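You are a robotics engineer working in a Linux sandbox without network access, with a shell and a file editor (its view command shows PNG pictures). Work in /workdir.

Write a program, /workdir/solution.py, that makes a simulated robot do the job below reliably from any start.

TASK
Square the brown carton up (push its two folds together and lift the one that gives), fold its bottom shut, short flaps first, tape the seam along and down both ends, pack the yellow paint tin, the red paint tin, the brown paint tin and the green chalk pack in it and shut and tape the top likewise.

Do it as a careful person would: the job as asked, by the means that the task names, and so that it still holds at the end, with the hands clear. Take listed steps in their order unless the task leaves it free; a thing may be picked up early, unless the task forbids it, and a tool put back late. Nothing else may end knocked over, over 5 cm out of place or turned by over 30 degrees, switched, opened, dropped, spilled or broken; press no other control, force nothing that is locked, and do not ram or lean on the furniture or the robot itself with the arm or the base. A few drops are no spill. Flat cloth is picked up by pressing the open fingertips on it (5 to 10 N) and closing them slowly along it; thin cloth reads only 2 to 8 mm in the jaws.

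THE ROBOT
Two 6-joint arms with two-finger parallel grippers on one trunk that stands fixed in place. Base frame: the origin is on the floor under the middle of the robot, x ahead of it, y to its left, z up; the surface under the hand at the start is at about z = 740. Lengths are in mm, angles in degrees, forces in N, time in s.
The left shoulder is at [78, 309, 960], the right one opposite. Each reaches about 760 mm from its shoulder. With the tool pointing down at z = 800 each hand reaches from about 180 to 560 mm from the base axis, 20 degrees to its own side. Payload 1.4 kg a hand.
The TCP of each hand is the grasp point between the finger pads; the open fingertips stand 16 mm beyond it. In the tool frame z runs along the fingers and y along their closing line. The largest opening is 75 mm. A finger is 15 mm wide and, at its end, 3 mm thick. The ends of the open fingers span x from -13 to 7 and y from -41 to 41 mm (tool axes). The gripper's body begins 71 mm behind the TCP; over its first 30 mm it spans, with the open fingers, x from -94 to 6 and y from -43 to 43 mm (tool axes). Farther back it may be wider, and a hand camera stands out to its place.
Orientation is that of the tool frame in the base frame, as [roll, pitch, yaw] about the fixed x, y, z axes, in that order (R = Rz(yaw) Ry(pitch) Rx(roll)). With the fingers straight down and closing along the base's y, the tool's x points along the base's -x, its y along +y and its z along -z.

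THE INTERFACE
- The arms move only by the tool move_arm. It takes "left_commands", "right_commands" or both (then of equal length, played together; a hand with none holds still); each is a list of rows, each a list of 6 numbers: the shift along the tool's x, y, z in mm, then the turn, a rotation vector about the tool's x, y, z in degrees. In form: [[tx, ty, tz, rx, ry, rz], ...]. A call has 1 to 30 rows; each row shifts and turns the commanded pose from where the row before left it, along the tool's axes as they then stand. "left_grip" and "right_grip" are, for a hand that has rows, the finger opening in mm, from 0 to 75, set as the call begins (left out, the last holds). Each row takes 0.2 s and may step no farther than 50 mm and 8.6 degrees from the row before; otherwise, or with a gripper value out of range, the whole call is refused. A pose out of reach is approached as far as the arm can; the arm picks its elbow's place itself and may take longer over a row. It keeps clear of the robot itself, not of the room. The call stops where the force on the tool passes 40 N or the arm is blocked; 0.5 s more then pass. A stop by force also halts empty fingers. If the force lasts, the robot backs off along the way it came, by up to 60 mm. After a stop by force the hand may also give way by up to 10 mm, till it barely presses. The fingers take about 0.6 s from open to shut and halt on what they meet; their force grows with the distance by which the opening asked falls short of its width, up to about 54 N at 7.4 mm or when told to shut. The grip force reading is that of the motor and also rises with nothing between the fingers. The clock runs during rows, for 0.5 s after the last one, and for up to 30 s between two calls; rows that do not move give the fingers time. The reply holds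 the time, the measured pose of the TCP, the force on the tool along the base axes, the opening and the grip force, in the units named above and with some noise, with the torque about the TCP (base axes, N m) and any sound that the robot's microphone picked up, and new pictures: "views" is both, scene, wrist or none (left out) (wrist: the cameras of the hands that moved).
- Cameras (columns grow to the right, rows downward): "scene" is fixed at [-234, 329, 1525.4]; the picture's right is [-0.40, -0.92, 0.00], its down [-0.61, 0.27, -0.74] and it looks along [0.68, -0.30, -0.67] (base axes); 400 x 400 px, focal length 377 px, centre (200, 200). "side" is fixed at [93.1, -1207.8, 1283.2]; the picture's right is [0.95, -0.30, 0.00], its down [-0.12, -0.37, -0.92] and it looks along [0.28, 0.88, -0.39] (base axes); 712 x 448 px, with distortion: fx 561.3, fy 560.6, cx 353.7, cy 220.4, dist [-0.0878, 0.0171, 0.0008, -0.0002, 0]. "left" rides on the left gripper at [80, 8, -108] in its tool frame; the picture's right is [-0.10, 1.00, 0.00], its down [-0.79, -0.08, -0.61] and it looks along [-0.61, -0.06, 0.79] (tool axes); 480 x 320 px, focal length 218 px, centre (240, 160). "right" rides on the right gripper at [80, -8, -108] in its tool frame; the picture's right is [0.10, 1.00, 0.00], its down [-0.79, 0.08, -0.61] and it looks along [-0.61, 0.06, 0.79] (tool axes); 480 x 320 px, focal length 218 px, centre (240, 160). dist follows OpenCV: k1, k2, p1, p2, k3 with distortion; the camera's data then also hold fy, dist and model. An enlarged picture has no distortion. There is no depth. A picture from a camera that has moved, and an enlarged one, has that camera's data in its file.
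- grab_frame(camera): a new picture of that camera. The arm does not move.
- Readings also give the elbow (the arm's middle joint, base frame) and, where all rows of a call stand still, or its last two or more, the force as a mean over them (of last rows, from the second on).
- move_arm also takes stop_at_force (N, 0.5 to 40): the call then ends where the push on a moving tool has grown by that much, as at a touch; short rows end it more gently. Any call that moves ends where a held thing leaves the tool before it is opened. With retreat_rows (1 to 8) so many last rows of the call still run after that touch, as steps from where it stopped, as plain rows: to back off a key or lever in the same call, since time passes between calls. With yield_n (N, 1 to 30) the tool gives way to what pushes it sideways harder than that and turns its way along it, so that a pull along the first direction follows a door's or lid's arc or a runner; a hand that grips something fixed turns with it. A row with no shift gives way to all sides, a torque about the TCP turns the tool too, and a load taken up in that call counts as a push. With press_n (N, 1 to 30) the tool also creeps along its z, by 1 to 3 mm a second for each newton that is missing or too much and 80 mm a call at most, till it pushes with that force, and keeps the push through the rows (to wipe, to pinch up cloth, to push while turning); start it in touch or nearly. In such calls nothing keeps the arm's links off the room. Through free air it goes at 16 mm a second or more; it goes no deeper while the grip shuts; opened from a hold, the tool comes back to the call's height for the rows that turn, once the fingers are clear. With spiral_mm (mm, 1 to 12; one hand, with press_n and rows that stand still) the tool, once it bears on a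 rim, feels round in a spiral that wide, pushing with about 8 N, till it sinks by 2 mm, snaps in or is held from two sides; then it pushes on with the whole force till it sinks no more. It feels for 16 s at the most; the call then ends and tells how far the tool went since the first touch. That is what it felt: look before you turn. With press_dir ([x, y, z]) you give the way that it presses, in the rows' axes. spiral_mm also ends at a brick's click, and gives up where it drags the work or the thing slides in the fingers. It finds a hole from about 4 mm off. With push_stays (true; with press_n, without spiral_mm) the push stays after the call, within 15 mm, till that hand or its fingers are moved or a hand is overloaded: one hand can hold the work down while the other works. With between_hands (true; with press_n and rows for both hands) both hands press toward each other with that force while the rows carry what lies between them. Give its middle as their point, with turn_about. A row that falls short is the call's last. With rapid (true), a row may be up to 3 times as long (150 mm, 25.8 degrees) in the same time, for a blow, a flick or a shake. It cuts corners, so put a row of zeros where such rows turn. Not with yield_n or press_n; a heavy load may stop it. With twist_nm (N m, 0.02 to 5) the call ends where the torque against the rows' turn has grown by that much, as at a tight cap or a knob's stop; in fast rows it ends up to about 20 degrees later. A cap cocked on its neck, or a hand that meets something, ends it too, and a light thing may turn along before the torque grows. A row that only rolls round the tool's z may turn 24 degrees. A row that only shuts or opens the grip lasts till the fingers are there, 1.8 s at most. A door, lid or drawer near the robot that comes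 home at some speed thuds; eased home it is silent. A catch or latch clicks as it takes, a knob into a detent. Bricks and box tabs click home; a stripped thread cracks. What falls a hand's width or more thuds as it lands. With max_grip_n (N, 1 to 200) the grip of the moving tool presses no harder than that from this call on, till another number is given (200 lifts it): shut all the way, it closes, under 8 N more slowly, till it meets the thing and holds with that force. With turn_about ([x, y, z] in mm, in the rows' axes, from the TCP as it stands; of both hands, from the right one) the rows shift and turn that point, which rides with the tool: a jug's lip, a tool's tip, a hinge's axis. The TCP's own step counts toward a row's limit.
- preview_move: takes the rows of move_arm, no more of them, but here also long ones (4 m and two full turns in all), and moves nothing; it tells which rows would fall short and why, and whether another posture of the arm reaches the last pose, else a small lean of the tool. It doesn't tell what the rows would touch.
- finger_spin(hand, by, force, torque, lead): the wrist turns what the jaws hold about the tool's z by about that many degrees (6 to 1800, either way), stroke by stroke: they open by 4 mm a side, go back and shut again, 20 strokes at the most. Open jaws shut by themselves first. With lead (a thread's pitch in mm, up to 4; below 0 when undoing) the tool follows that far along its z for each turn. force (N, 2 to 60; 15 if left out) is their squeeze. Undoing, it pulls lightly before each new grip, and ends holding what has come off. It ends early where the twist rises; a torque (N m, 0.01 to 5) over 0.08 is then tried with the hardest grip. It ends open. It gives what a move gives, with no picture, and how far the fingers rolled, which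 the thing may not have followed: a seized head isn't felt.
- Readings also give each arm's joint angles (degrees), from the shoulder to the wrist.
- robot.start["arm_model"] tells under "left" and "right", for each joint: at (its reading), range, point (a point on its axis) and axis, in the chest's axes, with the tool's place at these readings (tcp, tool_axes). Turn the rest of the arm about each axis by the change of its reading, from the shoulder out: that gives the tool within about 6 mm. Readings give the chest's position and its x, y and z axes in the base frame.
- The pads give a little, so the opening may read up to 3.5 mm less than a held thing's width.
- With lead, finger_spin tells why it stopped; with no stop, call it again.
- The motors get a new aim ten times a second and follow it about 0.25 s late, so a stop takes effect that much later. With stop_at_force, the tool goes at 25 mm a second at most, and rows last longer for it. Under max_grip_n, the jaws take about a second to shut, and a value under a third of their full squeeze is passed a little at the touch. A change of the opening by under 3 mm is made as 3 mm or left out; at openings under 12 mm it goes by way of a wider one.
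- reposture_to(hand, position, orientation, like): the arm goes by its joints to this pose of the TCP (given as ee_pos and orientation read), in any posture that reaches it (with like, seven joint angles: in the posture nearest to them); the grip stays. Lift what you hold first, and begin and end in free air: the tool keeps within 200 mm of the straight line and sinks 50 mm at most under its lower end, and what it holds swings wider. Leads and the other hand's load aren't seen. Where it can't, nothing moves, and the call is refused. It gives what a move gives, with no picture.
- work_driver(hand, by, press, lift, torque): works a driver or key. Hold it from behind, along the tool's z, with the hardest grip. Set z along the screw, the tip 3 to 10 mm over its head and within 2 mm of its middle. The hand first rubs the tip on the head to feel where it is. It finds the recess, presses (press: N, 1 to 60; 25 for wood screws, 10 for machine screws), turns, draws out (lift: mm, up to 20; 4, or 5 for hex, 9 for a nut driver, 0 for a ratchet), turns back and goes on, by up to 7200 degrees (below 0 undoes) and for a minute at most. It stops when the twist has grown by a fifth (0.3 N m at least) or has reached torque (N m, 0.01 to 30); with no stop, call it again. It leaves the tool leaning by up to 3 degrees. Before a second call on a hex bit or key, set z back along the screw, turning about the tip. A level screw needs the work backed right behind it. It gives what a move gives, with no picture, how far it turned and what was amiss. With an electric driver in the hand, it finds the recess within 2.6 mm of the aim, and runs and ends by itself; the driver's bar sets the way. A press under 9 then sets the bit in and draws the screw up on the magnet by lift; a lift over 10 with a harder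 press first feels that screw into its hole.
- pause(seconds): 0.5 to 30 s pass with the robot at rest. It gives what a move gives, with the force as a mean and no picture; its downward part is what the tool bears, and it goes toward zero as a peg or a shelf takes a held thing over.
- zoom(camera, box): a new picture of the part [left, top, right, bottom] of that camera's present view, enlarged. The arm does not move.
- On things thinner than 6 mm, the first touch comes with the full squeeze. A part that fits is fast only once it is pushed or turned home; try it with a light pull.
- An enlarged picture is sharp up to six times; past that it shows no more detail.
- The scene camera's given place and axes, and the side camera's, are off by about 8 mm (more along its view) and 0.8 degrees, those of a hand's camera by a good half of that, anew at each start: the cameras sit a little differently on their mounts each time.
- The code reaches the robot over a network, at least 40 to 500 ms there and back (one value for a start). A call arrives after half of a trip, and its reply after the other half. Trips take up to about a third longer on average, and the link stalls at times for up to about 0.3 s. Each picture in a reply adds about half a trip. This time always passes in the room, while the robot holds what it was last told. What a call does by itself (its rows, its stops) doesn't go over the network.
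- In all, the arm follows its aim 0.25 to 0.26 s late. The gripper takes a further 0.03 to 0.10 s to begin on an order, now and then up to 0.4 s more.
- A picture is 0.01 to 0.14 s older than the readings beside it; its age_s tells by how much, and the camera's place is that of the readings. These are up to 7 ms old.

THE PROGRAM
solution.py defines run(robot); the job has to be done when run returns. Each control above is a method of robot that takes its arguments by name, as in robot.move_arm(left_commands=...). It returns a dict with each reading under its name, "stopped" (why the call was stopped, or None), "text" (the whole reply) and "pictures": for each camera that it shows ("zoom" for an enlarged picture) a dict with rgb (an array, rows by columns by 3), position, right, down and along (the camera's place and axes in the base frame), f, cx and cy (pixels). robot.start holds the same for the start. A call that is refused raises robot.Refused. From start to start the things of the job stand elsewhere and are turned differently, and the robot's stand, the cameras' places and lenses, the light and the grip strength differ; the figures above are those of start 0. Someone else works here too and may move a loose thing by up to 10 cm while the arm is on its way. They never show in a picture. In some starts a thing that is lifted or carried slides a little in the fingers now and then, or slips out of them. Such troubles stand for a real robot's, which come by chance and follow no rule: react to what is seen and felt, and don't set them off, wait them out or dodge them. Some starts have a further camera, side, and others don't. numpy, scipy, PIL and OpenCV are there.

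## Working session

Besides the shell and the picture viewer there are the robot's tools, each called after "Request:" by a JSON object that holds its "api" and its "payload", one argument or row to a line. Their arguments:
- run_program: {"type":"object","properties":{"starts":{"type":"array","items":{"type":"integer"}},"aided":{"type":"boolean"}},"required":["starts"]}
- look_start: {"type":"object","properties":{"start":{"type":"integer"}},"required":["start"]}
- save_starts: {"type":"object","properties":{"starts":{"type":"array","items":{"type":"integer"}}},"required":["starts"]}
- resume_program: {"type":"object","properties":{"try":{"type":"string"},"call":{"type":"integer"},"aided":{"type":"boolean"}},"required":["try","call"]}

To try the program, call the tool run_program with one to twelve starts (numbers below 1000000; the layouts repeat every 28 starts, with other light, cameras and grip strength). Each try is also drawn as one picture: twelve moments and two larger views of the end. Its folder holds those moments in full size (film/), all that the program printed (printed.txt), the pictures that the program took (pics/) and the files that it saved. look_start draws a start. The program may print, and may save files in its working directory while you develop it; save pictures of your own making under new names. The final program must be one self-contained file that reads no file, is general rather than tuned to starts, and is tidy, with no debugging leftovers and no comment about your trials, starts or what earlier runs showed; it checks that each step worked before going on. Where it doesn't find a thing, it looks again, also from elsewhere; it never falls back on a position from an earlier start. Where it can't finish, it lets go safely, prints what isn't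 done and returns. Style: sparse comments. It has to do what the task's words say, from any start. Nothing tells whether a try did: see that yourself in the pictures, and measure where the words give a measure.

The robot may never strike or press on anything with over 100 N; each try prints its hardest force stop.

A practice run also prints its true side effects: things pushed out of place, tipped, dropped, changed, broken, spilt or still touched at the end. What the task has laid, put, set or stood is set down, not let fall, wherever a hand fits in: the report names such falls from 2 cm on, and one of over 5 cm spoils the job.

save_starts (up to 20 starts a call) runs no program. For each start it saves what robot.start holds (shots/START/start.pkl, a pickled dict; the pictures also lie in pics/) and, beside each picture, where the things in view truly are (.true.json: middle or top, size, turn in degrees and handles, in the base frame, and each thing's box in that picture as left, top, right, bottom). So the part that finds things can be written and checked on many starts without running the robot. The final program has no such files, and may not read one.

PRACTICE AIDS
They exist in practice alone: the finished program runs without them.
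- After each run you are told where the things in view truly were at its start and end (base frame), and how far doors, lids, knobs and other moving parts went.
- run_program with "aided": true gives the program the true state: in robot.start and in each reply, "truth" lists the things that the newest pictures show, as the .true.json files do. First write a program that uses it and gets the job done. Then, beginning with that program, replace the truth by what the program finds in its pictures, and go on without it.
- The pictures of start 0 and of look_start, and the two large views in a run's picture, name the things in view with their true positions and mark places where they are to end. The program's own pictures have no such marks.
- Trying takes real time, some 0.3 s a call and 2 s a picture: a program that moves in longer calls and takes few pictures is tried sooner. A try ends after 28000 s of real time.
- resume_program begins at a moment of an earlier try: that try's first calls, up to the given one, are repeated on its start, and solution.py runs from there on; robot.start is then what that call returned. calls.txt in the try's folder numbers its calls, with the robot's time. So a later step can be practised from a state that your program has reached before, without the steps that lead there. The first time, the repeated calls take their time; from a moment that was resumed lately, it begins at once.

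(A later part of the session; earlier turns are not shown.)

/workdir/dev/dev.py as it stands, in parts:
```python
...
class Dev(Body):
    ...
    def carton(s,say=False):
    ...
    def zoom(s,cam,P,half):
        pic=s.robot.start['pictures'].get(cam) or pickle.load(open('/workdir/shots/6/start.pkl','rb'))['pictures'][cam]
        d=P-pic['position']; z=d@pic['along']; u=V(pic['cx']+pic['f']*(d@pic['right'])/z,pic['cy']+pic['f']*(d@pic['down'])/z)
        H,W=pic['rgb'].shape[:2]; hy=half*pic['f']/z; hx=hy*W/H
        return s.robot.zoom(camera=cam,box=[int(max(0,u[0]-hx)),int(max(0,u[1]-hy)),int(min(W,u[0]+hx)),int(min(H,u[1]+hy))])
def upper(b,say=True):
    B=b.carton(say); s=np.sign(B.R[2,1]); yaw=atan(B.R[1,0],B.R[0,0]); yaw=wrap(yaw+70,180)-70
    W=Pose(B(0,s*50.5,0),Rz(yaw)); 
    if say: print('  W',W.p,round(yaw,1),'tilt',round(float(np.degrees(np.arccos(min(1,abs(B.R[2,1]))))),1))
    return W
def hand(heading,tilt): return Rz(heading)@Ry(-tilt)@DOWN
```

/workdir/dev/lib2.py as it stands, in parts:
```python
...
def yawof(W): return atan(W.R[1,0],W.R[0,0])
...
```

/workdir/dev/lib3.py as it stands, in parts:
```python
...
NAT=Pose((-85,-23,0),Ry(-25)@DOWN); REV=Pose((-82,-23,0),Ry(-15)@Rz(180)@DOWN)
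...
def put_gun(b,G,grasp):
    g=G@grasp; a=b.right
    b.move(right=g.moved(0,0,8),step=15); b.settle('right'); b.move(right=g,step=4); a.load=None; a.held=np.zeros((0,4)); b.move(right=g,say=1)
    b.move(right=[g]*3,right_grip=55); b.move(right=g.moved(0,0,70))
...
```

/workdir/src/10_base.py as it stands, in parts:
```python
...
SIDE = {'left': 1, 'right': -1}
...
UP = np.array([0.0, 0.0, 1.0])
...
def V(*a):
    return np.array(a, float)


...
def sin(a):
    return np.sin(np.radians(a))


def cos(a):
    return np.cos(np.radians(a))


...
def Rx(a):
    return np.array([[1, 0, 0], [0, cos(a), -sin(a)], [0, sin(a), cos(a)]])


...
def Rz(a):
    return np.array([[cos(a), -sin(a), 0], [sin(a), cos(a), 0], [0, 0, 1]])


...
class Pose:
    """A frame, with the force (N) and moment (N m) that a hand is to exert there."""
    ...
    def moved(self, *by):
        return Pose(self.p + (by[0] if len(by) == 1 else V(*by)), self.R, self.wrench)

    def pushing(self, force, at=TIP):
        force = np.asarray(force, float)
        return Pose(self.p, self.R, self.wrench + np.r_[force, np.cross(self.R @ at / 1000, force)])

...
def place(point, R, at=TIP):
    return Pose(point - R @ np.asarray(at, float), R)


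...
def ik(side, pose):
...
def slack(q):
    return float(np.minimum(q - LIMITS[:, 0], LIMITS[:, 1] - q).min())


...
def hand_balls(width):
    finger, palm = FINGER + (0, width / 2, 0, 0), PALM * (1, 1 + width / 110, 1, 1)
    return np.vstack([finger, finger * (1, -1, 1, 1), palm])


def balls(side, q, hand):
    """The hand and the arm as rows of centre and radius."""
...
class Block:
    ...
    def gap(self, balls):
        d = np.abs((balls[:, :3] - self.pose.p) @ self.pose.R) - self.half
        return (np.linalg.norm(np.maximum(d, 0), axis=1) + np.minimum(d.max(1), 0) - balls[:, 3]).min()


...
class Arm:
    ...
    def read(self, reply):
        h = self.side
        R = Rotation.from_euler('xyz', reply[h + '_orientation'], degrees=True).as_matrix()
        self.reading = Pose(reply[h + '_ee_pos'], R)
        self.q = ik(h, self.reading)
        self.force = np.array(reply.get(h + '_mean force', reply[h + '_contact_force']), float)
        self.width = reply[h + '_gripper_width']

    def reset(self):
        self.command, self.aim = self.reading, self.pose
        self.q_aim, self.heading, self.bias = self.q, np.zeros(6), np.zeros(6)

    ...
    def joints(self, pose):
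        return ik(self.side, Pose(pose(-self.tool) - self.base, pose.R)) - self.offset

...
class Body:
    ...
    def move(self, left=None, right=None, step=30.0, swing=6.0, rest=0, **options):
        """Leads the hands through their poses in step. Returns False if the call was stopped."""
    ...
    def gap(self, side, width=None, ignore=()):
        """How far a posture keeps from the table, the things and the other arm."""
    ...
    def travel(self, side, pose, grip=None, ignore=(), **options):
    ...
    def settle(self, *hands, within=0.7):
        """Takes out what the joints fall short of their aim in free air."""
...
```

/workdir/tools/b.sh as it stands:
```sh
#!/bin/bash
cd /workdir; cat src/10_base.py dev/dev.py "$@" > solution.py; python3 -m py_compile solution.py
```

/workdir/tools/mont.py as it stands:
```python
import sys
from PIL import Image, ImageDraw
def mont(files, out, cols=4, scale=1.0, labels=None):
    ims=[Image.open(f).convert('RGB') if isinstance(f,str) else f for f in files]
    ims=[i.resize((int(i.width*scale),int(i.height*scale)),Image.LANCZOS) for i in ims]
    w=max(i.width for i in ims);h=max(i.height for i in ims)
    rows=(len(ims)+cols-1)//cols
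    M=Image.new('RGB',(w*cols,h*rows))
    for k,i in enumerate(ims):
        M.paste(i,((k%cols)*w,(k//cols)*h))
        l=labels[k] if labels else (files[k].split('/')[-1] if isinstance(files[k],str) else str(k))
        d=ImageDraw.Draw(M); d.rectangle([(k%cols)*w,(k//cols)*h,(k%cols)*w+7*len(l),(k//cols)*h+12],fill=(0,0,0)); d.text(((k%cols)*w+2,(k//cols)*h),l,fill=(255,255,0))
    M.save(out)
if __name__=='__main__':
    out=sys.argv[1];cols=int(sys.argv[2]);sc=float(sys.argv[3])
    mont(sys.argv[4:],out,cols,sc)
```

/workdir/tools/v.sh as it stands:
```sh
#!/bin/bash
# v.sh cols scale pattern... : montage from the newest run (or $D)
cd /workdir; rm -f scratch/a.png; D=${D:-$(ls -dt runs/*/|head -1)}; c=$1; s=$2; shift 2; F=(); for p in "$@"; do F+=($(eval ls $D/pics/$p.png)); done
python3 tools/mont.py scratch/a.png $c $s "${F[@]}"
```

```bash
cd /workdir; tail -n +587 runs/060_start6/solution.py; echo; tail -5 runs/061_start6/calls.txt; cat tools/ut.py; cat scratch/k6.py
```

```text
    b=Dev(robot,('058_start6',435))
    W=upper(b); b.blocks['box']=Block(W.moved(0,0,-58),104,76,114)
    b.travel('right',gunpose(W,145,-45,0)@REV); b.settle('right')
    P=press(b,W,-72,42); W=upper(b); Z=lambda: b.zoom('side',W(0,0,0),150)
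    r=Roller(b,W)
    b.move(right=r.pose((119,-55),-90,0,0),step=5); b.settle('right')
    for z in (-55,-45,-35,-25,-16,-10): r.step((115.5,z),-90,0,6.5)
    r.step((115.5,-10),-90,0,1.5,False); r.corner(1,range(-90,1,15),0); r.step((93,15.5),0,0,1.5,False)
    for u in (92,80,65,50,35): r.step((u,15.5),0,0,6)
    b.move(left=[P(4,0),P(20),P(20).moved(W.R@V(-100,60,50))],tr=1); Z()
    b.blocks['box']=Block(W.moved(0,0,-85),104,76,88)
    H=lambda z,F=0: place(W(30,50,z),hand(yawof(W)-60,40),V(5,0,16)).pushing(-F*UP)
    b.travel('left',Pose((330,330,1000),hand(-30,30)),0)
    for u in (20,5,-10,-25,-40,-55,-70,-82): r.step((u,15.5),0,np.interp(u,(-82,35),(52,0)),6)
    b.travel('left',H(40)); b.move(left=[H(5),H(0,15)],step=8,say=1,tr=1); Z()
    r.step((-90,15.5),0,55,6); r.step((-90,15.5),0,57,1.5,False); r.corner(-1,range(0,91,15),58); r.step((-115.5,-9),90,58,1.5,False)
    Z=lambda: b.zoom('side',W(-100,0,-20),90)
    for z in (-9,-20,-32,-44,-55): r.step((-115.5,z),90,58,6.5)
    b.truth(); Z()
    for l in (52,46,40,34,28): r.step((-115.5,-55),90,l,5,False); Z()
    b.move(right=r.pose((-135,-55),90,28,0),step=5); print(b.reply.get('heard')); Z()

517 451.4 s move_arm
518 451.5 s zoom
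519 451.6 s zoom
520 454.8 s move_arm
521 454.9 s zoom
import sys,json,glob,cv2
sys.path.insert(0,'/workdir/tools')
exec(open('/workdir/dev/lib0.py').read()); exec(open('/workdir/dev/kin.py').read())
from PIL import Image, ImageDraw
from mont import mont
def loadpic(f):
    f=f[:-4] if f.endswith('.png') else f
    d=json.load(open(f+'.json')); d={k:(np.array(v) if isinstance(v,list) else v) for k,v in d.items()}
    d['rgb']=np.array(Image.open(f+'.png').convert('RGB')); return d
def ray(pic,u):
    u=np.asarray(u,float); x=(u[...,0]-pic['cx'])/pic['f']; y=(u[...,1]-pic['cy'])/pic.get('fy',pic['f'])
    if 'dist' in pic:
        o=cv2.undistortPoints(np.stack([x,y],-1).reshape(-1,1,2),np.eye(3),np.array(pic['dist'],float)).reshape(x.shape+(2,)); x,y=o[...,0],o[...,1]
    return pic['along']+x[...,None]*pic['right']+y[...,None]*pic['down']
def onplane(pic,u,z):
    d=ray(pic,u); return pic['position']+d*((z-pic['position'][2])/d[...,2])[...,None]
def rectify(pic,o,ex,ey,rx,ry,res=0.5,grid=20):
    xs=np.arange(rx[0],rx[1],res); ys=np.arange(ry[1],ry[0],-res); X,Y=np.meshgrid(xs,ys)
    P=np.asarray(o,float)+X[...,None]*np.asarray(ex,float)+Y[...,None]*np.asarray(ey,float); u=project(pic,P).astype(np.float32)
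    im=Image.fromarray(cv2.remap(pic['rgb'],u[...,0],u[...,1],cv2.INTER_CUBIC))
    if grid:
        d=ImageDraw.Draw(im,'RGBA')
        for x in np.arange(np.ceil(rx[0]/grid)*grid,rx[1],grid): d.line([((x-rx[0])/res,0),((x-rx[0])/res,im.height)],fill=(0,0,255,70)); d.text(((x-rx[0])/res+1,14),str(int(x)),fill=(0,0,255))
        for y in np.arange(np.ceil(ry[0]/grid)*grid,ry[1],grid): d.line([(0,(ry[1]-y)/res),(im.width,(ry[1]-y)/res)],fill=(0,0,255,70)); d.text((1,(ry[1]-y)/res),str(int(y)),fill=(0,0,255))
    return im
from scipy.optimize import least_squares
from scipy.ndimage import map_coordinates
def brown(rgb):
    f=cv2.GaussianBlur(rgb.astype(np.float32),(0,0),0.7)
    return (f[...,0]-f[...,2])/(f.sum(-1)+30), f.mean(-1)
def moved(pic,x,about):
    Q=rv(x[3:]); d=dict(pic); d['position']=about+Q@(pic['position']-about)+x[:3]
    for k in ('right','down','along'): d[k]=Q@pic[k]
    return d
def flat_edges():
    segs=[]
    for s in (1,-1):
        segs+=[((-97,s*121.5,742),(38,s*121.5,742),(0,s,0)),((43,s*121.5,751),(237,s*121.5,751),(0,s,0)),((-97,s*52,744),(-97,s*118,744),(-1,0,0)),((237,s*52,751),(237,s*118,751),(1,0,0))]
    segs+=[((-100,-48,744),(-100,48,744),(-1,0,0)),((240,-48,751),(240,48,751),(1,0,0))]
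    P=[];N=[]
    for a,b,n in segs:
        a,b=V(*a),V(*b); k=int(np.linalg.norm(b-a)/5)
        for t in np.linspace(0.05,0.95,k): P.append(a+t*(b-a)); N.append(n)
    return np.array(P),np.array(N,float)
def fit_cam(pic,c,yaw,about):
    P,N=flat_edges(); P=P@Rz(yaw).T+V(c[0],c[1],0); N=N@Rz(yaw).T
    B,L=brown(pic['rgb']); x=np.zeros(6); H,W=B.shape
    for rng in (25,20,12,8,5,3,3):
        cam=moved(pic,x,about); u=project(cam,P); n=project(cam,P+N)-u
        T=np.cross(N,[0,0,1]); t=project(cam,P+T)-u; t/=np.linalg.norm(t,axis=1)[:,None]; n=n-t*(n*t).sum(1)[:,None]; n/=np.linalg.norm(n,axis=1)[:,None]
        s=np.arange(-rng,rng+.01,.25); U=u[:,None]+s[None,:,None]*n[:,None]
        g=lambda I,o: map_coordinates(I,[(U+o*n[:,None])[...,1]-.5,(U+o*n[:,None])[...,0]-.5],order=1,cval=np.nan)
        sc=np.nan_to_num((g(B,-1)-g(B,1))*(g(L,3)>80)*(g(L,-3)>80)*(g(B,-3)>0.12),nan=-1)
        k=sc.argmax(1); ok=(sc.max(1)>0.05)&((P-cam['position'])@cam['along']>30)
        tg=U[np.arange(len(k)),k]
        f=lambda x:np.r_[((project(moved(pic,x,about),P[ok])-tg[ok])*n[ok]).sum(1),x[:3]/15,x[3:]/5]
        r=least_squares(f,x,loss='cauchy',f_scale=max(.5,rng/6)); x=r.x
    sd=np.sqrt(np.diag(np.linalg.inv(r.jac.T@r.jac)))
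    return x,ok.sum(),np.median(np.abs(r.fun[:-6])),sd
exec(open('/workdir/src/10_base.py').read()); exec(open('/workdir/dev/dev.py').read()); exec(open('/workdir/dev/lib2.py').read()); exec(open('/workdir/dev/lib3.py').read())
import itertools,sys
GUN=np.array([[28*cos(a),28*sin(a),0,32] for a in range(0,360,60)]+[[g,-23,0,20] for g in (-70,-100,-130,-160,-178)]+[[105,-62,0,26],[70,-45,0,26]],float)
def rballs(P,grasp):
    gi=grasp.inverse(); q=ik('right',P); return q,balls('right',q,np.vstack([hand_balls(22),np.c_[gi(GUN[:,:3]),GUN[:,3]]]))
PATH=[(115.5,-50,15),(110,10,15),(50,15.5,20),(0,15.5,25),(-85,15.5,50),(-110,10,57),(-115.5,-50,57),(-115.5,-55,30),(-150,-40,30)]
def tape(W,grasp):
    Q=[rballs(gunpose(W,*p)@grasp,grasp) for p in PATH]
    return min(slack(q) for q,_ in Q),[x for _,x in Q]
def hold(W,B,cands):
    best=(-99,)
    for u,n,hd,tilt in cands:
        P=place(W(u,n,3.5),hand(yawof(W)+hd,tilt),V(5,0,16)); q=ik('left',P); s=slack(q)
        if s<best[0]: continue
        L=balls('left',q,hand_balls(45 if n==0 else 0)); g=min(gap_between(L,x) for x in B)
        best=max(best,(round(min(s,g/2)),round(s),round(g),u,n,hd,tilt))
    return best
if __name__=='__main__':
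  for z in (911.5,844.5):
    for (x,y) in ((420,-50),(420,-130),(480,-50),(480,-130),(480,-200)):
      for yaw in (-60,-45,-30,-15):
        W=Pose((x,y,z),Rz(yaw)); s,B=tape(W,REV)
        h1=hold(W,B[:4],[(-70,0,0,t) for t in (25,35,45)])
        h2=hold(W,B[4:],itertools.product((-20,20,60),(50,),(-150,-120,-90,-60,-30),(15,30,45)))
        pr=[round(min(slack(ik('left',W@pinch(s,-86,-82,1,a)@Pose((0,0,-d)))) for a,d in ((0,0),(0,35),(42,35),(78,0)))) for s in (1,-1)]
        print(z,x,y,yaw,'tape %.0f'%s,h1[:3],h2,pr)
```

```bash
cd /workdir; cat > dev/h1.py <<'E'
def run(robot):
    b=Dev(robot,('061_start6',521))
    W=Pose((446,-104,911.5),Rz(-21))
    b.move(left=[b.left.aim.moved(0,0,0).pushing(15*UP),Pose(b.left.aim.p+V(0,0,50),b.left.aim.R)],step=15)
    b.blocks['box']=Block(W.moved(0,0,-85),104,76,88)
    b.travel('left',Pose((330,380,1000),hand(0,20)),0)
    G1=place(V(400,-470,769),Rz(65),NAT.p)
    b.travel('right',(G1@REV).moved(0,0,70)); put_gun(b,G1,REV)
    b.travel('right',Pose((330,-380,1000),hand(0,20)),75)
    W=upper(b); print(b.th['brown carton'])
    b.zoom('scene',W(-100,0,-30),100); b.zoom('side',W(100,0,-30),120)
E
tools/b.sh dev/lib2.py dev/lib3.py dev/h1.py
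```

```text
(no output)
```

Request:
{"api": "resume_program", "payload": {
  "try": "061_start6",
  "call": 521,
  "aided": true
}}

```text
start 6: the program crashed; ended at 455 s after 0 calls; force stops 0; side effects: carton back bottom is still touched; tape gun is still touched; picture: runs/062_start6/film.png
truly, at the start (base frame, mm): brown carton middle [420.0, -60.0, 742.0], turned -90.0 degrees; yellow paint tin middle [457.0, 199.0, 759.0], turned 2.0 degrees; brown carton inside top [375.0, -60.0, 813.0], turned -90.0 degrees; red paint tin middle [604.0, 130.0, 759.0], turned -175.0 degrees; brown paint tin middle [474.0, 302.0, 759.0], turned -159.0 degrees; green chalk pack middle [342.0, 296.0, 753.0], turned -70.0 degrees; brown carton left bottom flap middle [338.0, -30.0, 748.0], turned to 0.0 degrees (shut 90.0, open 0.0); brown carton front bottom flap middle [334.0, -60.0, 742.0], turned to 0.0 degrees (shut 90.0, open 0.0); brown carton left wall middle [420.0, -30.0, 748.0], turned to 2.0 degrees (shut 90.0, open 0.0); brown carton back bottom flap middle [334.0, -200.0, 751.0], turned to 0.0 degrees (shut 90.0, open 0.0); brown carton right bottom flap middle [338.0, -230.0, 744.0], turned to -0.0 degrees (shut 90.0, open 0.0); brown carton back wall middle [420.0, -200.0, 751.0], turned to 178.0 degrees (shut 90.0, open 0.0); brown carton left top flap middle [502.0, -30.0, 748.0], turned to 0.0 degrees (shut 90.0, open 0.0); brown carton front top flap middle [506.0, -60.0, 742.0], turned to 0.0 degrees (shut 90.0, open 0.0); brown carton right wall middle [420.0, -230.0, 744.0], turned to 2.0 degrees (shut 90.0, open 0.0); brown carton back top flap middle [506.0, -200.0, 751.0], turned to 0.0 degrees (shut 90.0, open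 0.0)
truly, at the end (base frame, mm): brown carton middle [417.0, -170.0, 861.0], turned -21.0 degrees; yellow paint tin middle [457.0, 199.0, 759.0], turned 2.0 degrees; brown carton inside top [444.0, -103.0, 906.0], turned -21.0 degrees; red paint tin middle [604.0, 130.0, 759.0], turned -175.0 degrees; brown paint tin middle [474.0, 302.0, 759.0], turned -159.0 degrees; green chalk pack middle [342.0, 296.0, 753.0], turned -70.0 degrees; brown carton back bottom flap middle [461.0, -71.0, 912.0], turned to 90.3 degrees (shut 90.0, open 0.0); brown carton right bottom flap middle [508.0, -127.0, 903.0], turned to 97.9 degrees (shut 90.0, open 0.0); brown carton back wall middle [474.0, -38.0, 861.0], turned to 91.9 degrees (shut 90.0, open 0.0); red tape gun middle [276.0, -15.0, 1056.0], turned -24.0 degrees; brown carton front bottom flap middle [430.0, -137.0, 912.0], turned to 90.3 degrees (shut 90.0, open 0.0); brown carton left bottom flap middle [384.0, -81.0, 908.0], turned to 90.0 degrees (shut 90.0, open 0.0); brown carton right wall middle [541.0, -141.0, 861.0], turned to 88.1 degrees (shut 90.0, open 0.0); brown carton left wall middle [351.0, -67.0, 861.0], turned to 88.1 degrees (shut 90.0, open 0.0); brown carton back top flap middle [473.0, -38.0, 775.0], turned to 1.5 degrees (shut 90.0, open 0.0); brown carton right top flap middle [540.0, -141.0, 779.0], turned to -0.0 degrees (shut 90.0, open 0.0)
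truly, parts that move: brown carton left bottom flap turns from 90 (shut) to 0 (open) degrees: 0 at the start, 0 to 90 on the way, 90 at the end; brown carton front bottom flap turns from 90 (shut) to 0 (open) degrees: 0 at the start, 0 to 90.3 on the way, 90.3 at the end; brown carton left wall turns from 90 (shut) to 0 (open) degrees: 2 at the start, 2 to 88.1 on the way, 88.1 at the end; brown carton back bottom flap turns from 90 (shut) to 0 (open) degrees: 0 at the start, 0 to 90.3 on the way, 90.3 at the end; brown carton right bottom flap turns from 90 (shut) to 0 (open) degrees: -0 at the start, -0 to 97.9 on the way, 97.9 at the end; brown carton back wall turns from 90 (shut) to 0 (open) degrees: 178 at the start, 91.9 to 178 on the way, 91.9 at the end; brown carton left top flap turns from 90 (shut) to 0 (open) degrees: 0 at the start, 0 to 0 on the way, 0 at the end; brown carton front top flap turns from 90 (shut) to 0 (open) degrees: 0 at the start, 0 to 0 on the way, 0 at the end
Traceback (most recent call last):
  File "solution.py", line 589, in run
    b.move(left=[b.left.aim.moved(0,0,0).pushing(15*UP),Pose(b.left.aim.p+V(0,0,50),b.left.aim.R)],step=15)
    ~~~~~~^^^^^^^^^^^^^^^^^^^^^^^^^^^^^^^^^^^^^^^^^^^^^^^^^^^^^^^^^^^^^^^^^^^^^^^^^^^^^^^^^^^^^^^^^^^^^^^^^
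  File "solution.py", line 296, in move
    commands[h] += [self.arms[h].steer(a.toward(b, k / n)) for k in range(1, n + 1)]
                    ~~~~~~~~~~~~~~~~~~^^^^^^^^^^^^^^^^^^^^
  File "solution.py", line 250, in steer
    raise Trouble('out of reach')
<run_path>.Trouble: out of reach
```

```bash
cd /workdir; cat > dev/h1.py <<'E'
def run(robot):
    b=Dev(robot,('061_start6',521))
    W=Pose((446,-104,911.5),Rz(-21))
    b.left.reset(); print(b.left.q)
    b.move(left=[b.left.aim.moved(0,0,12),b.left.aim.moved(20,10,40)],step=15)
    b.blocks['box']=Block(W.moved(0,0,-85),104,76,88)
    b.travel('left',Pose((400,380,1000),hand(0,20)),0)
    G1=place(V(400,-470,769),Rz(65),NAT.p)
    b.travel('right',(G1@REV).moved(0,0,70)); put_gun(b,G1,REV)
    b.travel('right',Pose((400,-380,1000),hand(0,20)),75)
    W=upper(b); print(b.th['brown carton'])
    b.zoom('scene',W(-100,0,-30),100); b.zoom('side',W(100,0,-30),120)
E
tools/b.sh dev/lib2.py dev/lib3.py dev/h1.py
```

```text
(no output)
```

Request:
{"api": "resume_program", "payload": {
  "try": "061_start6",
  "call": 521,
  "aided": true
}}

```text
start 6: the program crashed; ended at 455 s after 0 calls; force stops 0; side effects: carton back bottom is still touched; tape gun is still touched; picture: runs/063_start6/film.png
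truly, at the start (base frame, mm): brown carton middle [420.0, -60.0, 742.0], turned -90.0 degrees; yellow paint tin middle [457.0, 199.0, 759.0], turned 2.0 degrees; brown carton inside top [375.0, -60.0, 813.0], turned -90.0 degrees; red paint tin middle [604.0, 130.0, 759.0], turned -175.0 degrees; brown paint tin middle [474.0, 302.0, 759.0], turned -159.0 degrees; green chalk pack middle [342.0, 296.0, 753.0], turned -70.0 degrees; brown carton left bottom flap middle [338.0, -30.0, 748.0], turned to 0.0 degrees (shut 90.0, open 0.0); brown carton front bottom flap middle [334.0, -60.0, 742.0], turned to 0.0 degrees (shut 90.0, open 0.0); brown carton left wall middle [420.0, -30.0, 748.0], turned to 2.0 degrees (shut 90.0, open 0.0); brown carton back bottom flap middle [334.0, -200.0, 751.0], turned to 0.0 degrees (shut 90.0, open 0.0); brown carton right bottom flap middle [338.0, -230.0, 744.0], turned to -0.0 degrees (shut 90.0, open 0.0); brown carton back wall middle [420.0, -200.0, 751.0], turned to 178.0 degrees (shut 90.0, open 0.0); brown carton left top flap middle [502.0, -30.0, 748.0], turned to 0.0 degrees (shut 90.0, open 0.0); brown carton front top flap middle [506.0, -60.0, 742.0], turned to 0.0 degrees (shut 90.0, open 0.0); brown carton right wall middle [420.0, -230.0, 744.0], turned to 2.0 degrees (shut 90.0, open 0.0); brown carton back top flap middle [506.0, -200.0, 751.0], turned to 0.0 degrees (shut 90.0, open 0.0)
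truly, at the end (base frame, mm): brown carton middle [417.0, -170.0, 861.0], turned -21.0 degrees; yellow paint tin middle [457.0, 199.0, 759.0], turned 2.0 degrees; brown carton inside top [444.0, -103.0, 906.0], turned -21.0 degrees; red paint tin middle [604.0, 130.0, 759.0], turned -175.0 degrees; brown paint tin middle [474.0, 302.0, 759.0], turned -159.0 degrees; green chalk pack middle [342.0, 296.0, 753.0], turned -70.0 degrees; brown carton back bottom flap middle [461.0, -71.0, 912.0], turned to 90.3 degrees (shut 90.0, open 0.0); brown carton right bottom flap middle [508.0, -127.0, 903.0], turned to 97.9 degrees (shut 90.0, open 0.0); brown carton back wall middle [474.0, -38.0, 861.0], turned to 91.9 degrees (shut 90.0, open 0.0); red tape gun middle [276.0, -15.0, 1056.0], turned -24.0 degrees; brown carton front bottom flap middle [430.0, -137.0, 912.0], turned to 90.3 degrees (shut 90.0, open 0.0); brown carton left bottom flap middle [384.0, -81.0, 908.0], turned to 90.0 degrees (shut 90.0, open 0.0); brown carton right wall middle [541.0, -141.0, 861.0], turned to 88.1 degrees (shut 90.0, open 0.0); brown carton left wall middle [351.0, -67.0, 861.0], turned to 88.1 degrees (shut 90.0, open 0.0); brown carton back top flap middle [473.0, -38.0, 775.0], turned to 1.5 degrees (shut 90.0, open 0.0); brown carton right top flap middle [540.0, -141.0, 779.0], turned to -0.0 degrees (shut 90.0, open 0.0)
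truly, parts that move: brown carton left bottom flap turns from 90 (shut) to 0 (open) degrees: 0 at the start, 0 to 90 on the way, 90 at the end; brown carton front bottom flap turns from 90 (shut) to 0 (open) degrees: 0 at the start, 0 to 90.3 on the way, 90.3 at the end; brown carton left wall turns from 90 (shut) to 0 (open) degrees: 2 at the start, 2 to 88.1 on the way, 88.1 at the end; brown carton back bottom flap turns from 90 (shut) to 0 (open) degrees: 0 at the start, 0 to 90.3 on the way, 90.3 at the end; brown carton right bottom flap turns from 90 (shut) to 0 (open) degrees: -0 at the start, -0 to 97.9 on the way, 97.9 at the end; brown carton back wall turns from 90 (shut) to 0 (open) degrees: 178 at the start, 91.9 to 178 on the way, 91.9 at the end; brown carton left top flap turns from 90 (shut) to 0 (open) degrees: 0 at the start, 0 to 0 on the way, 0 at the end; brown carton front top flap turns from 90 (shut) to 0 (open) degrees: 0 at the start, 0 to 0 on the way, 0 at the end
[ 35.   51.3  47.3  54.8  60.4 -43.3]
Traceback (most recent call last):
  File "solution.py", line 590, in run
    b.move(left=[b.left.aim.moved(0,0,12),b.left.aim.moved(20,10,40)],step=15)
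    ~~~~~~^^^^^^^^^^^^^^^^^^^^^^^^^^^^^^^^^^^^^^^^^^^^^^^^^^^^^^^^^^^^^^^^^^^^
  File "solution.py", line 296, in move
    commands[h] += [self.arms[h].steer(a.toward(b, k / n)) for k in range(1, n + 1)]
                    ~~~~~~~~~~~~~~~~~~^^^^^^^^^^^^^^^^^^^^
  File "solution.py", line 250, in steer
    raise Trouble('out of reach')
<run_path>.Trouble: out of reach
```

```bash
cd /workdir; sed -i 's/b.left.aim.moved(20,10,40)/b.left.aim.moved(-30,30,40)/; s/b.left.aim.moved(0,0,12)/b.left.aim.moved(-3,3,12)/' dev/h1.py; tools/b.sh dev/lib2.py dev/lib3.py dev/h1.py
```

```text
(no output)
```

Request:
{"api": "resume_program", "payload": {
  "try": "061_start6",
  "call": 521,
  "aided": true
}}

```text
start 6: the program ran to its end; ended at 485 s after 19 calls; force stops 0; side effects: none; picture: runs/064_start6/film.png
truly, at the start (base frame, mm): brown carton middle [420.0, -60.0, 742.0], turned -90.0 degrees; yellow paint tin middle [457.0, 199.0, 759.0], turned 2.0 degrees; brown carton inside top [375.0, -60.0, 813.0], turned -90.0 degrees; red paint tin middle [604.0, 130.0, 759.0], turned -175.0 degrees; brown paint tin middle [474.0, 302.0, 759.0], turned -159.0 degrees; green chalk pack middle [342.0, 296.0, 753.0], turned -70.0 degrees; brown carton left bottom flap middle [338.0, -30.0, 748.0], turned to 0.0 degrees (shut 90.0, open 0.0); brown carton front bottom flap middle [334.0, -60.0, 742.0], turned to 0.0 degrees (shut 90.0, open 0.0); brown carton left wall middle [420.0, -30.0, 748.0], turned to 2.0 degrees (shut 90.0, open 0.0); brown carton back bottom flap middle [334.0, -200.0, 751.0], turned to 0.0 degrees (shut 90.0, open 0.0); brown carton right bottom flap middle [338.0, -230.0, 744.0], turned to -0.0 degrees (shut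 90.0, open 0.0); brown carton back wall middle [420.0, -200.0, 751.0], turned to 178.0 degrees (shut 90.0, open 0.0); brown carton left top flap middle [502.0, -30.0, 748.0], turned to 0.0 degrees (shut 90.0, open 0.0); brown carton front top flap middle [506.0, -60.0, 742.0], turned to 0.0 degrees (shut 90.0, open 0.0); brown carton right wall middle [420.0, -230.0, 744.0], turned to 2.0 degrees (shut 90.0, open 0.0); brown carton back top flap middle [506.0, -200.0, 751.0], turned to 0.0 degrees (shut 90.0, open 0.0)
truly, at the end (base frame, mm): brown carton middle [414.0, -144.0, 861.0], turned -5.0 degrees; yellow paint tin middle [457.0, 199.0, 759.0], turned 2.0 degrees; brown carton inside top [421.0, -72.0, 906.0], turned -5.0 degrees; red paint tin middle [604.0, 130.0, 759.0], turned -175.0 degrees; brown paint tin middle [474.0, 302.0, 759.0], turned -159.0 degrees; green chalk pack middle [342.0, 296.0, 753.0], turned -70.0 degrees; red tape gun middle [405.0, -413.0, 769.0], turned 65.0 degrees; brown carton front bottom flap middle [418.0, -108.0, 912.0], turned to 90.3 degrees (shut 90.0, open 0.0); brown carton front top flap middle [414.0, -142.0, 775.0], turned to 1.7 degrees (shut 90.0, open 0.0); brown carton right bottom flap middle [489.0, -77.0, 903.0], turned to 97.7 degrees (shut 90.0, open 0.0); brown carton left wall middle [322.0, -63.0, 861.0], turned to 88.1 degrees (shut 90.0, open 0.0); brown carton right wall middle [525.0, -81.0, 861.0], turned to 88.1 degrees (shut 90.0, open 0.0); brown carton back bottom flap middle [429.0, -36.0, 912.0], turned to 90.3 degrees (shut 90.0, open 0.0); brown carton right top flap middle [524.0, -82.0, 779.0], turned to -0.0 degrees (shut 90.0, open 0.0); brown carton left top flap middle [322.0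, -63.0, 779.0], turned to -0.0 degrees (shut 90.0, open 0.0); brown carton back wall middle [432.0, -1.0, 861.0], turned to 91.9 degrees (shut 90.0, open 0.0)
truly, parts that move: brown carton left bottom flap turns from 90 (shut) to 0 (open) degrees: 0 at the start, 0 to 90 on the way, 90 at the end; brown carton front bottom flap turns from 90 (shut) to 0 (open) degrees: 0 at the start, 0 to 90.3 on the way, 90.3 at the end; brown carton left wall turns from 90 (shut) to 0 (open) degrees: 2 at the start, 2 to 88.1 on the way, 88.1 at the end; brown carton back bottom flap turns from 90 (shut) to 0 (open) degrees: 0 at the start, 0 to 90.3 on the way, 90.3 at the end; brown carton right bottom flap turns from 90 (shut) to 0 (open) degrees: -0 at the start, -0 to 97.9 on the way, 97.7 at the end; brown carton back wall turns from 90 (shut) to 0 (open) degrees: 178 at the start, 91.9 to 178 on the way, 91.9 at the end; brown carton left top flap turns from 90 (shut) to 0 (open) degrees: 0 at the start, 0 to 0 on the way, -0 at the end; brown carton front top flap turns from 90 (shut) to 0 (open) degrees: 0 at the start, 0 to 1.7 on the way, 1.7 at the end
[ 35.   51.3  47.3  54.8  60.4 -43.3]
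  533 r p [ 400.2 -467.1  767.9] err [-1.1  0.2 -1.1] rot [ 0.2  0.3 -0.4] F [-4.4  2.8  3.7] w 21.8
  T 538 brown[414, -144, 861]y-5t90 fb=90 kb=90 lb=90 rb=98 th=88
  W [423.5 -72.  911.5] -5.1 tilt 0.0
{'name': 'brown carton', 'centre': [414.0, -144.0, 861.0], 'size': [200.0, 101.0, 4.0], 'yaw': -5.0, 'tilt': 90, 'foot_top_z': [811.0, 912.0]}
```

```bash
cd /workdir; tools/v.sh 2 1.3 '*zoom'
```

```text
(no output)
```

View /workdir/scratch/a.png

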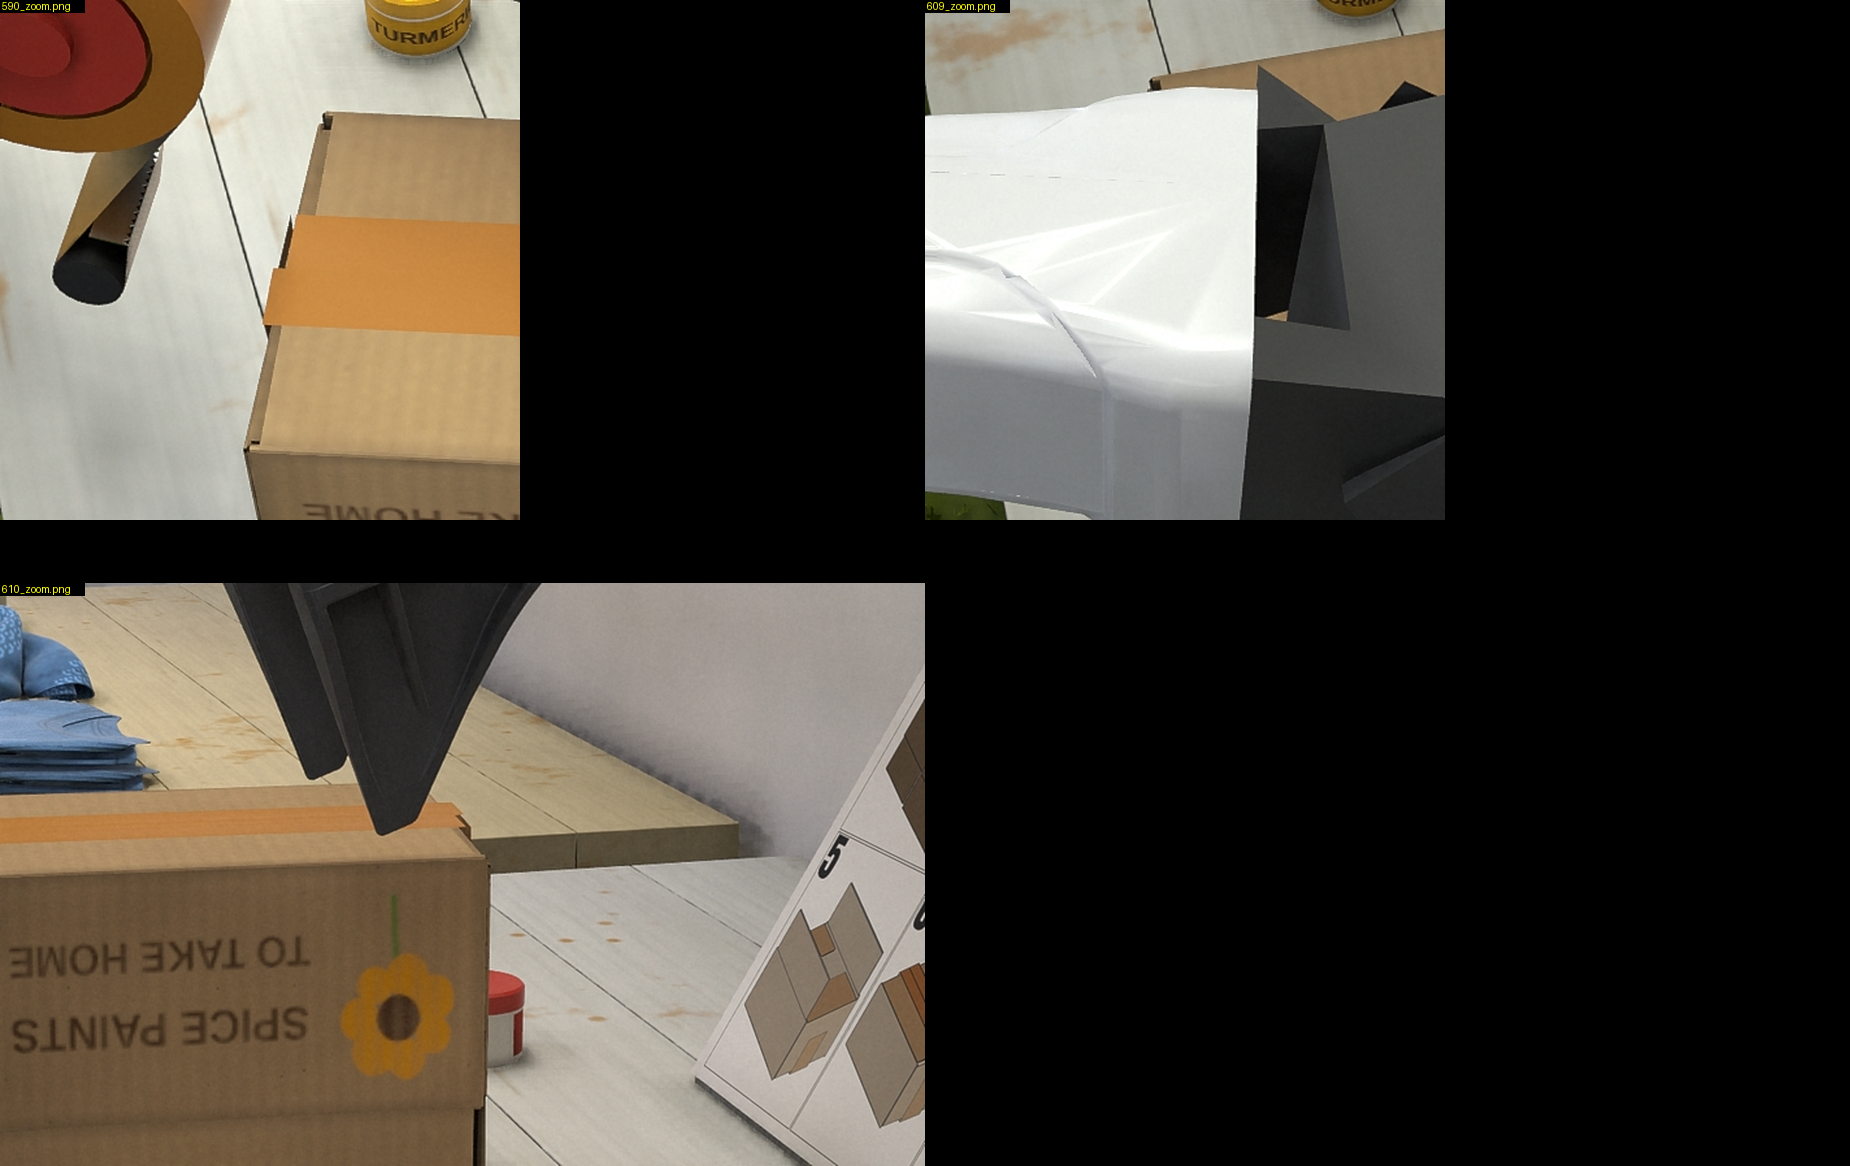

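```bash
cd /workdir; cat > scratch/k7.py <<'E'
exec(open('/workdir/src/10_base.py').read())
import itertools,sys
# box frame B: origin wall centre, x=u (robot's right), z = toward the taped bottom when ph=0 (upside-down), y = n
def squeeze(side,alpha,pitch,flip,at,out=0):
    s=SIDE[side]; t=V(0,sin(pitch),cos(pitch)); z=cos(alpha)*t+sin(alpha)*V(s,0,0); y=flip*s*np.cross(V(1,0,0),t)
    R=np.c_[np.cross(y,z),y,z]; edge=V(-13 if R[0,0]*s<0 else 7,0,16)
    return place(V(-s*(103.5+out),*at),R,edge)
def boxpose(x,y,yaw,ph,lift):
    R=Rz(yaw)@Rx(-ph); C=V(*[[0,n,v] for n in (-73.5,73.5) for v in (54,-121.5)])
    return Pose((x,y,740+lift-(C@R.T)[:,2].min()),R)
def test(alpha,p0,flip,at,ph0,x0,x1,width=60,y=0,yaw=-90,yaw0=None,sense=1,lift=25):
    sl=[];cl=[];bl=[]
    for k,lf in ((0,0),(0,lift),(.33,lift),(.66,lift),(1,lift),(1,0)):
        B=boxpose(x0+(x1-x0)*k,y,yaw if yaw0 is None else yaw0+(yaw-yaw0)*k,ph0+90*k*sense,lf)
        box=Block(B@Pose((0,0,-34)),103.5,73.5,88)
        for h in SIDE:
            G=B@squeeze(h,alpha,p0-ph0,flip,at); q=ik(h,G); sl.append(slack(q))
            if sl[-1]<0: return (sl[-1],)
            S=balls(h,q,hand_balls(width)); cl.append((S[:,2]-S[:,3]).min()-740); bl.append(box.gap(S[np.r_[3:7,10:len(S)]]))
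    return min(min(sl),min(cl)/1.5,min(bl)*2),min(sl),min(cl),min(bl)
if __name__=='__main__':
  for ph0,ats in ((0,[(0,-5),(-25,-5),(-40,10)]),(90,[(0,-5),(-25,-5),(-25,-20),(-40,-20)])):
   for sense in (1,):
    R=[]
    for alpha,p0,flip,at,x0,x1 in itertools.product((35,45,55,65),(90,105,120,135),(1,-1),ats,(400,460,520),(320,380,440)):
        r=test(alpha,p0,flip,at,ph0,x0,x1,sense=sense)
        if len(r)>1: R.append((*np.round(r).astype(int).tolist(),alpha,p0,flip,at,x0,x1))
    R.sort(reverse=True); print(ph0,sense,len(R)); [print('  ',r) for r in R[:14]]
E
time python3 scratch/k7.py
```

```text
0 1 450
   (29, 29, 80, 19, 55, 120, 1, (-40, 10), 520, 320)
   (29, 29, 65, 15, 55, 120, 1, (-25, -5), 520, 320)
   (25, 29, 40, 12, 55, 120, 1, (0, -5), 520, 320)
   (25, 28, 40, 12, 55, 120, 1, (0, -5), 520, 380)
   (25, 26, 40, 12, 55, 120, 1, (0, -5), 460, 380)
   (25, 26, 40, 12, 55, 120, 1, (0, -5), 460, 320)
   (24, 24, 65, 15, 55, 120, 1, (-25, -5), 520, 380)
   (23, 23, 54, 37, 55, 120, -1, (-40, 10), 520, 380)
   (23, 23, 54, 37, 55, 120, -1, (-40, 10), 460, 380)
   (23, 23, 39, 37, 55, 120, -1, (-25, -5), 520, 380)
   (23, 23, 39, 37, 55, 120, -1, (-25, -5), 460, 380)
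   (22, 22, 87, 12, 45, 120, 1, (-40, 10), 520, 320)
   (22, 22, 54, 37, 55, 120, -1, (-40, 10), 520, 320)
   (22, 22, 54, 37, 55, 120, -1, (-40, 10), 460, 320)
90 1 564
   (21, 21, 33, 33, 45, 120, -1, (-40, -20), 520, 320)
   (21, 21, 33, 24, 45, 120, -1, (-25, -20), 520, 380)
   (21, 21, 33, 24, 45, 120, -1, (-25, -20), 460, 380)
   (20, 20, 33, 33, 45, 120, -1, (-40, -20), 460, 320)
   (20, 20, 33, 24, 45, 120, -1, (-25, -20), 520, 320)
   (20, 20, 33, 24, 45, 120, -1, (-25, -20), 460, 320)
   (19, 19, 33, 33, 45, 120, -1, (-40, -20), 520, 380)
   (19, 19, 33, 33, 45, 120, -1, (-40, -20), 460, 380)
   (18, 18, 51, 26, 35, 120, -1, (-40, -20), 520, 320)
   (18, 18, 51, 26, 35, 120, -1, (-40, -20), 460, 320)
   (18, 18, 51, 15, 35, 120, -1, (-25, -20), 520, 320)
   (17, 17, 51, 15, 35, 120, -1, (-25, -20), 460, 320)
   (16, 16, 51, 15, 35, 120, -1, (-25, -20), 520, 380)
   (16, 16, 51, 15, 35, 120, -1, (-25, -20), 460, 380)
real	0m4.631s
user	0m4.540s
sys	0m0.124s
```

```bash
cd /workdir; cat > dev/lib4.py <<'E'
import itertools
def squeeze(side,alpha,pitch,flip,at,half=103.5,out=0):
    s=SIDE[side]; t=V(0,sin(pitch),cos(pitch)); z=cos(alpha)*t+sin(alpha)*V(s,0,0); y=flip*s*np.cross(V(1,0,0),t)
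    R=np.c_[np.cross(y,z),y,z]; edge=V(-13 if R[0,0]*s<0 else 7,0,16)
    return place(V(-s*(half+out),*at),R,edge),edge
def resting(x,y,yaw,ph,lift=0):
    R=Rz(yaw)@Rx(-ph); C=V(*[[0,n,v] for n in (-73.5,73.5) for v in (54,-121.5)])
    return Pose((x,y,740+lift-(C@R.T)[:,2].min()),R)
def two_hands(b,way,opts,width=60,turnby=0,F=7):
    A=Pose((0,0,0),Rz(turnby)); half=73.5 if turnby else 103.5; G={}
    for h in SIDE:
        best=(-999,)
        for o in itertools.product(*opts):
            sc=99
            for B,out in [(B,0) for B in way]+[(way[0],30),(way[-1],30)]:
                q=b.arms[h].joints(B@A@squeeze(h,*o,half,out)[0]); sc=min(sc,slack(q))
                if sc<best[0]: break
                S=balls(h,q,hand_balls(width)); box=Block(B@Pose((0,0,-34)),103.5,73.5,88)
                sc=min(sc,((S[:,2]-S[:,3]).min()-740)/1.5,2*box.gap(S[np.r_[3:7,10:len(S)]]))
            best=max(best,(sc,o))
        print(h,best); G[h]=best[1]
    def P(h,B,out=0,F=0):
        g,e=squeeze(h,*G[h],half,out); return (B@A@g).pushing((B@A).R[:,0]*SIDE[h]*F,e)
    b.blocks['box']=Block(way[0]@Pose((0,0,-34)),103.5,73.5,88)
    for h in SIDE: b.travel(h,P(h,way[0],30),width)
    b.settle(*SIDE)
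    b.move(**{h:[P(h,way[0],4),P(h,way[0],0,F)] for h in SIDE},step=8,say=1)
    b.move(**{h:[P(h,B,0,F) for B in way[:len(way)//2]] for h in SIDE},step=15,swing=4,say=1)
    b.zoom('side',way[0].p,300); print(b.carton().p-way[len(way)//2-1].p)
    b.move(**{h:[P(h,B,0,F) for B in way[len(way)//2:]] for h in SIDE},step=15,swing=4,say=1)
    b.move(**{h:[P(h,way[-1],3),P(h,way[-1],30)] for h in SIDE},step=8,say=1,views='wrist')
    c=b.carton(True); print('landed',c.p-way[-1].p,c.R)
def wayof(a,z,lift=20,n=7):
    a,z=V(*a),V(*z); return [resting(*a)]+[resting(*(a+(z-a)*k),lift) for k in np.linspace(0,1,n)]+[resting(*z)]
E
cat > dev/h2.py <<'E'
def run(robot):
    b=Dev(robot,('064_start6',540))
    W=upper(b)
    two_hands(b,wayof((*W.p[:2],yawof(W),0),(420,-20,-50,0)),[(25,35,45,55),(140,160,180),(1,-1),[(0,20)]],turnby=-90)
    W=upper(b)
    two_hands(b,wayof((*W.p[:2],yawof(W),0),(470,0,-90,0)),[(25,35,45,55),(120,140,160,180),(1,-1),[(0,20)]])
    W=upper(b)
    two_hands(b,wayof((*W.p[:2],yawof(W),0),(400,0,-90,90)),[(45,55),(110,120),(1,-1),[(-25,-5)]])
E
tools/b.sh dev/lib2.py dev/lib3.py dev/lib4.py dev/h2.py
```

```text
(no output)
```

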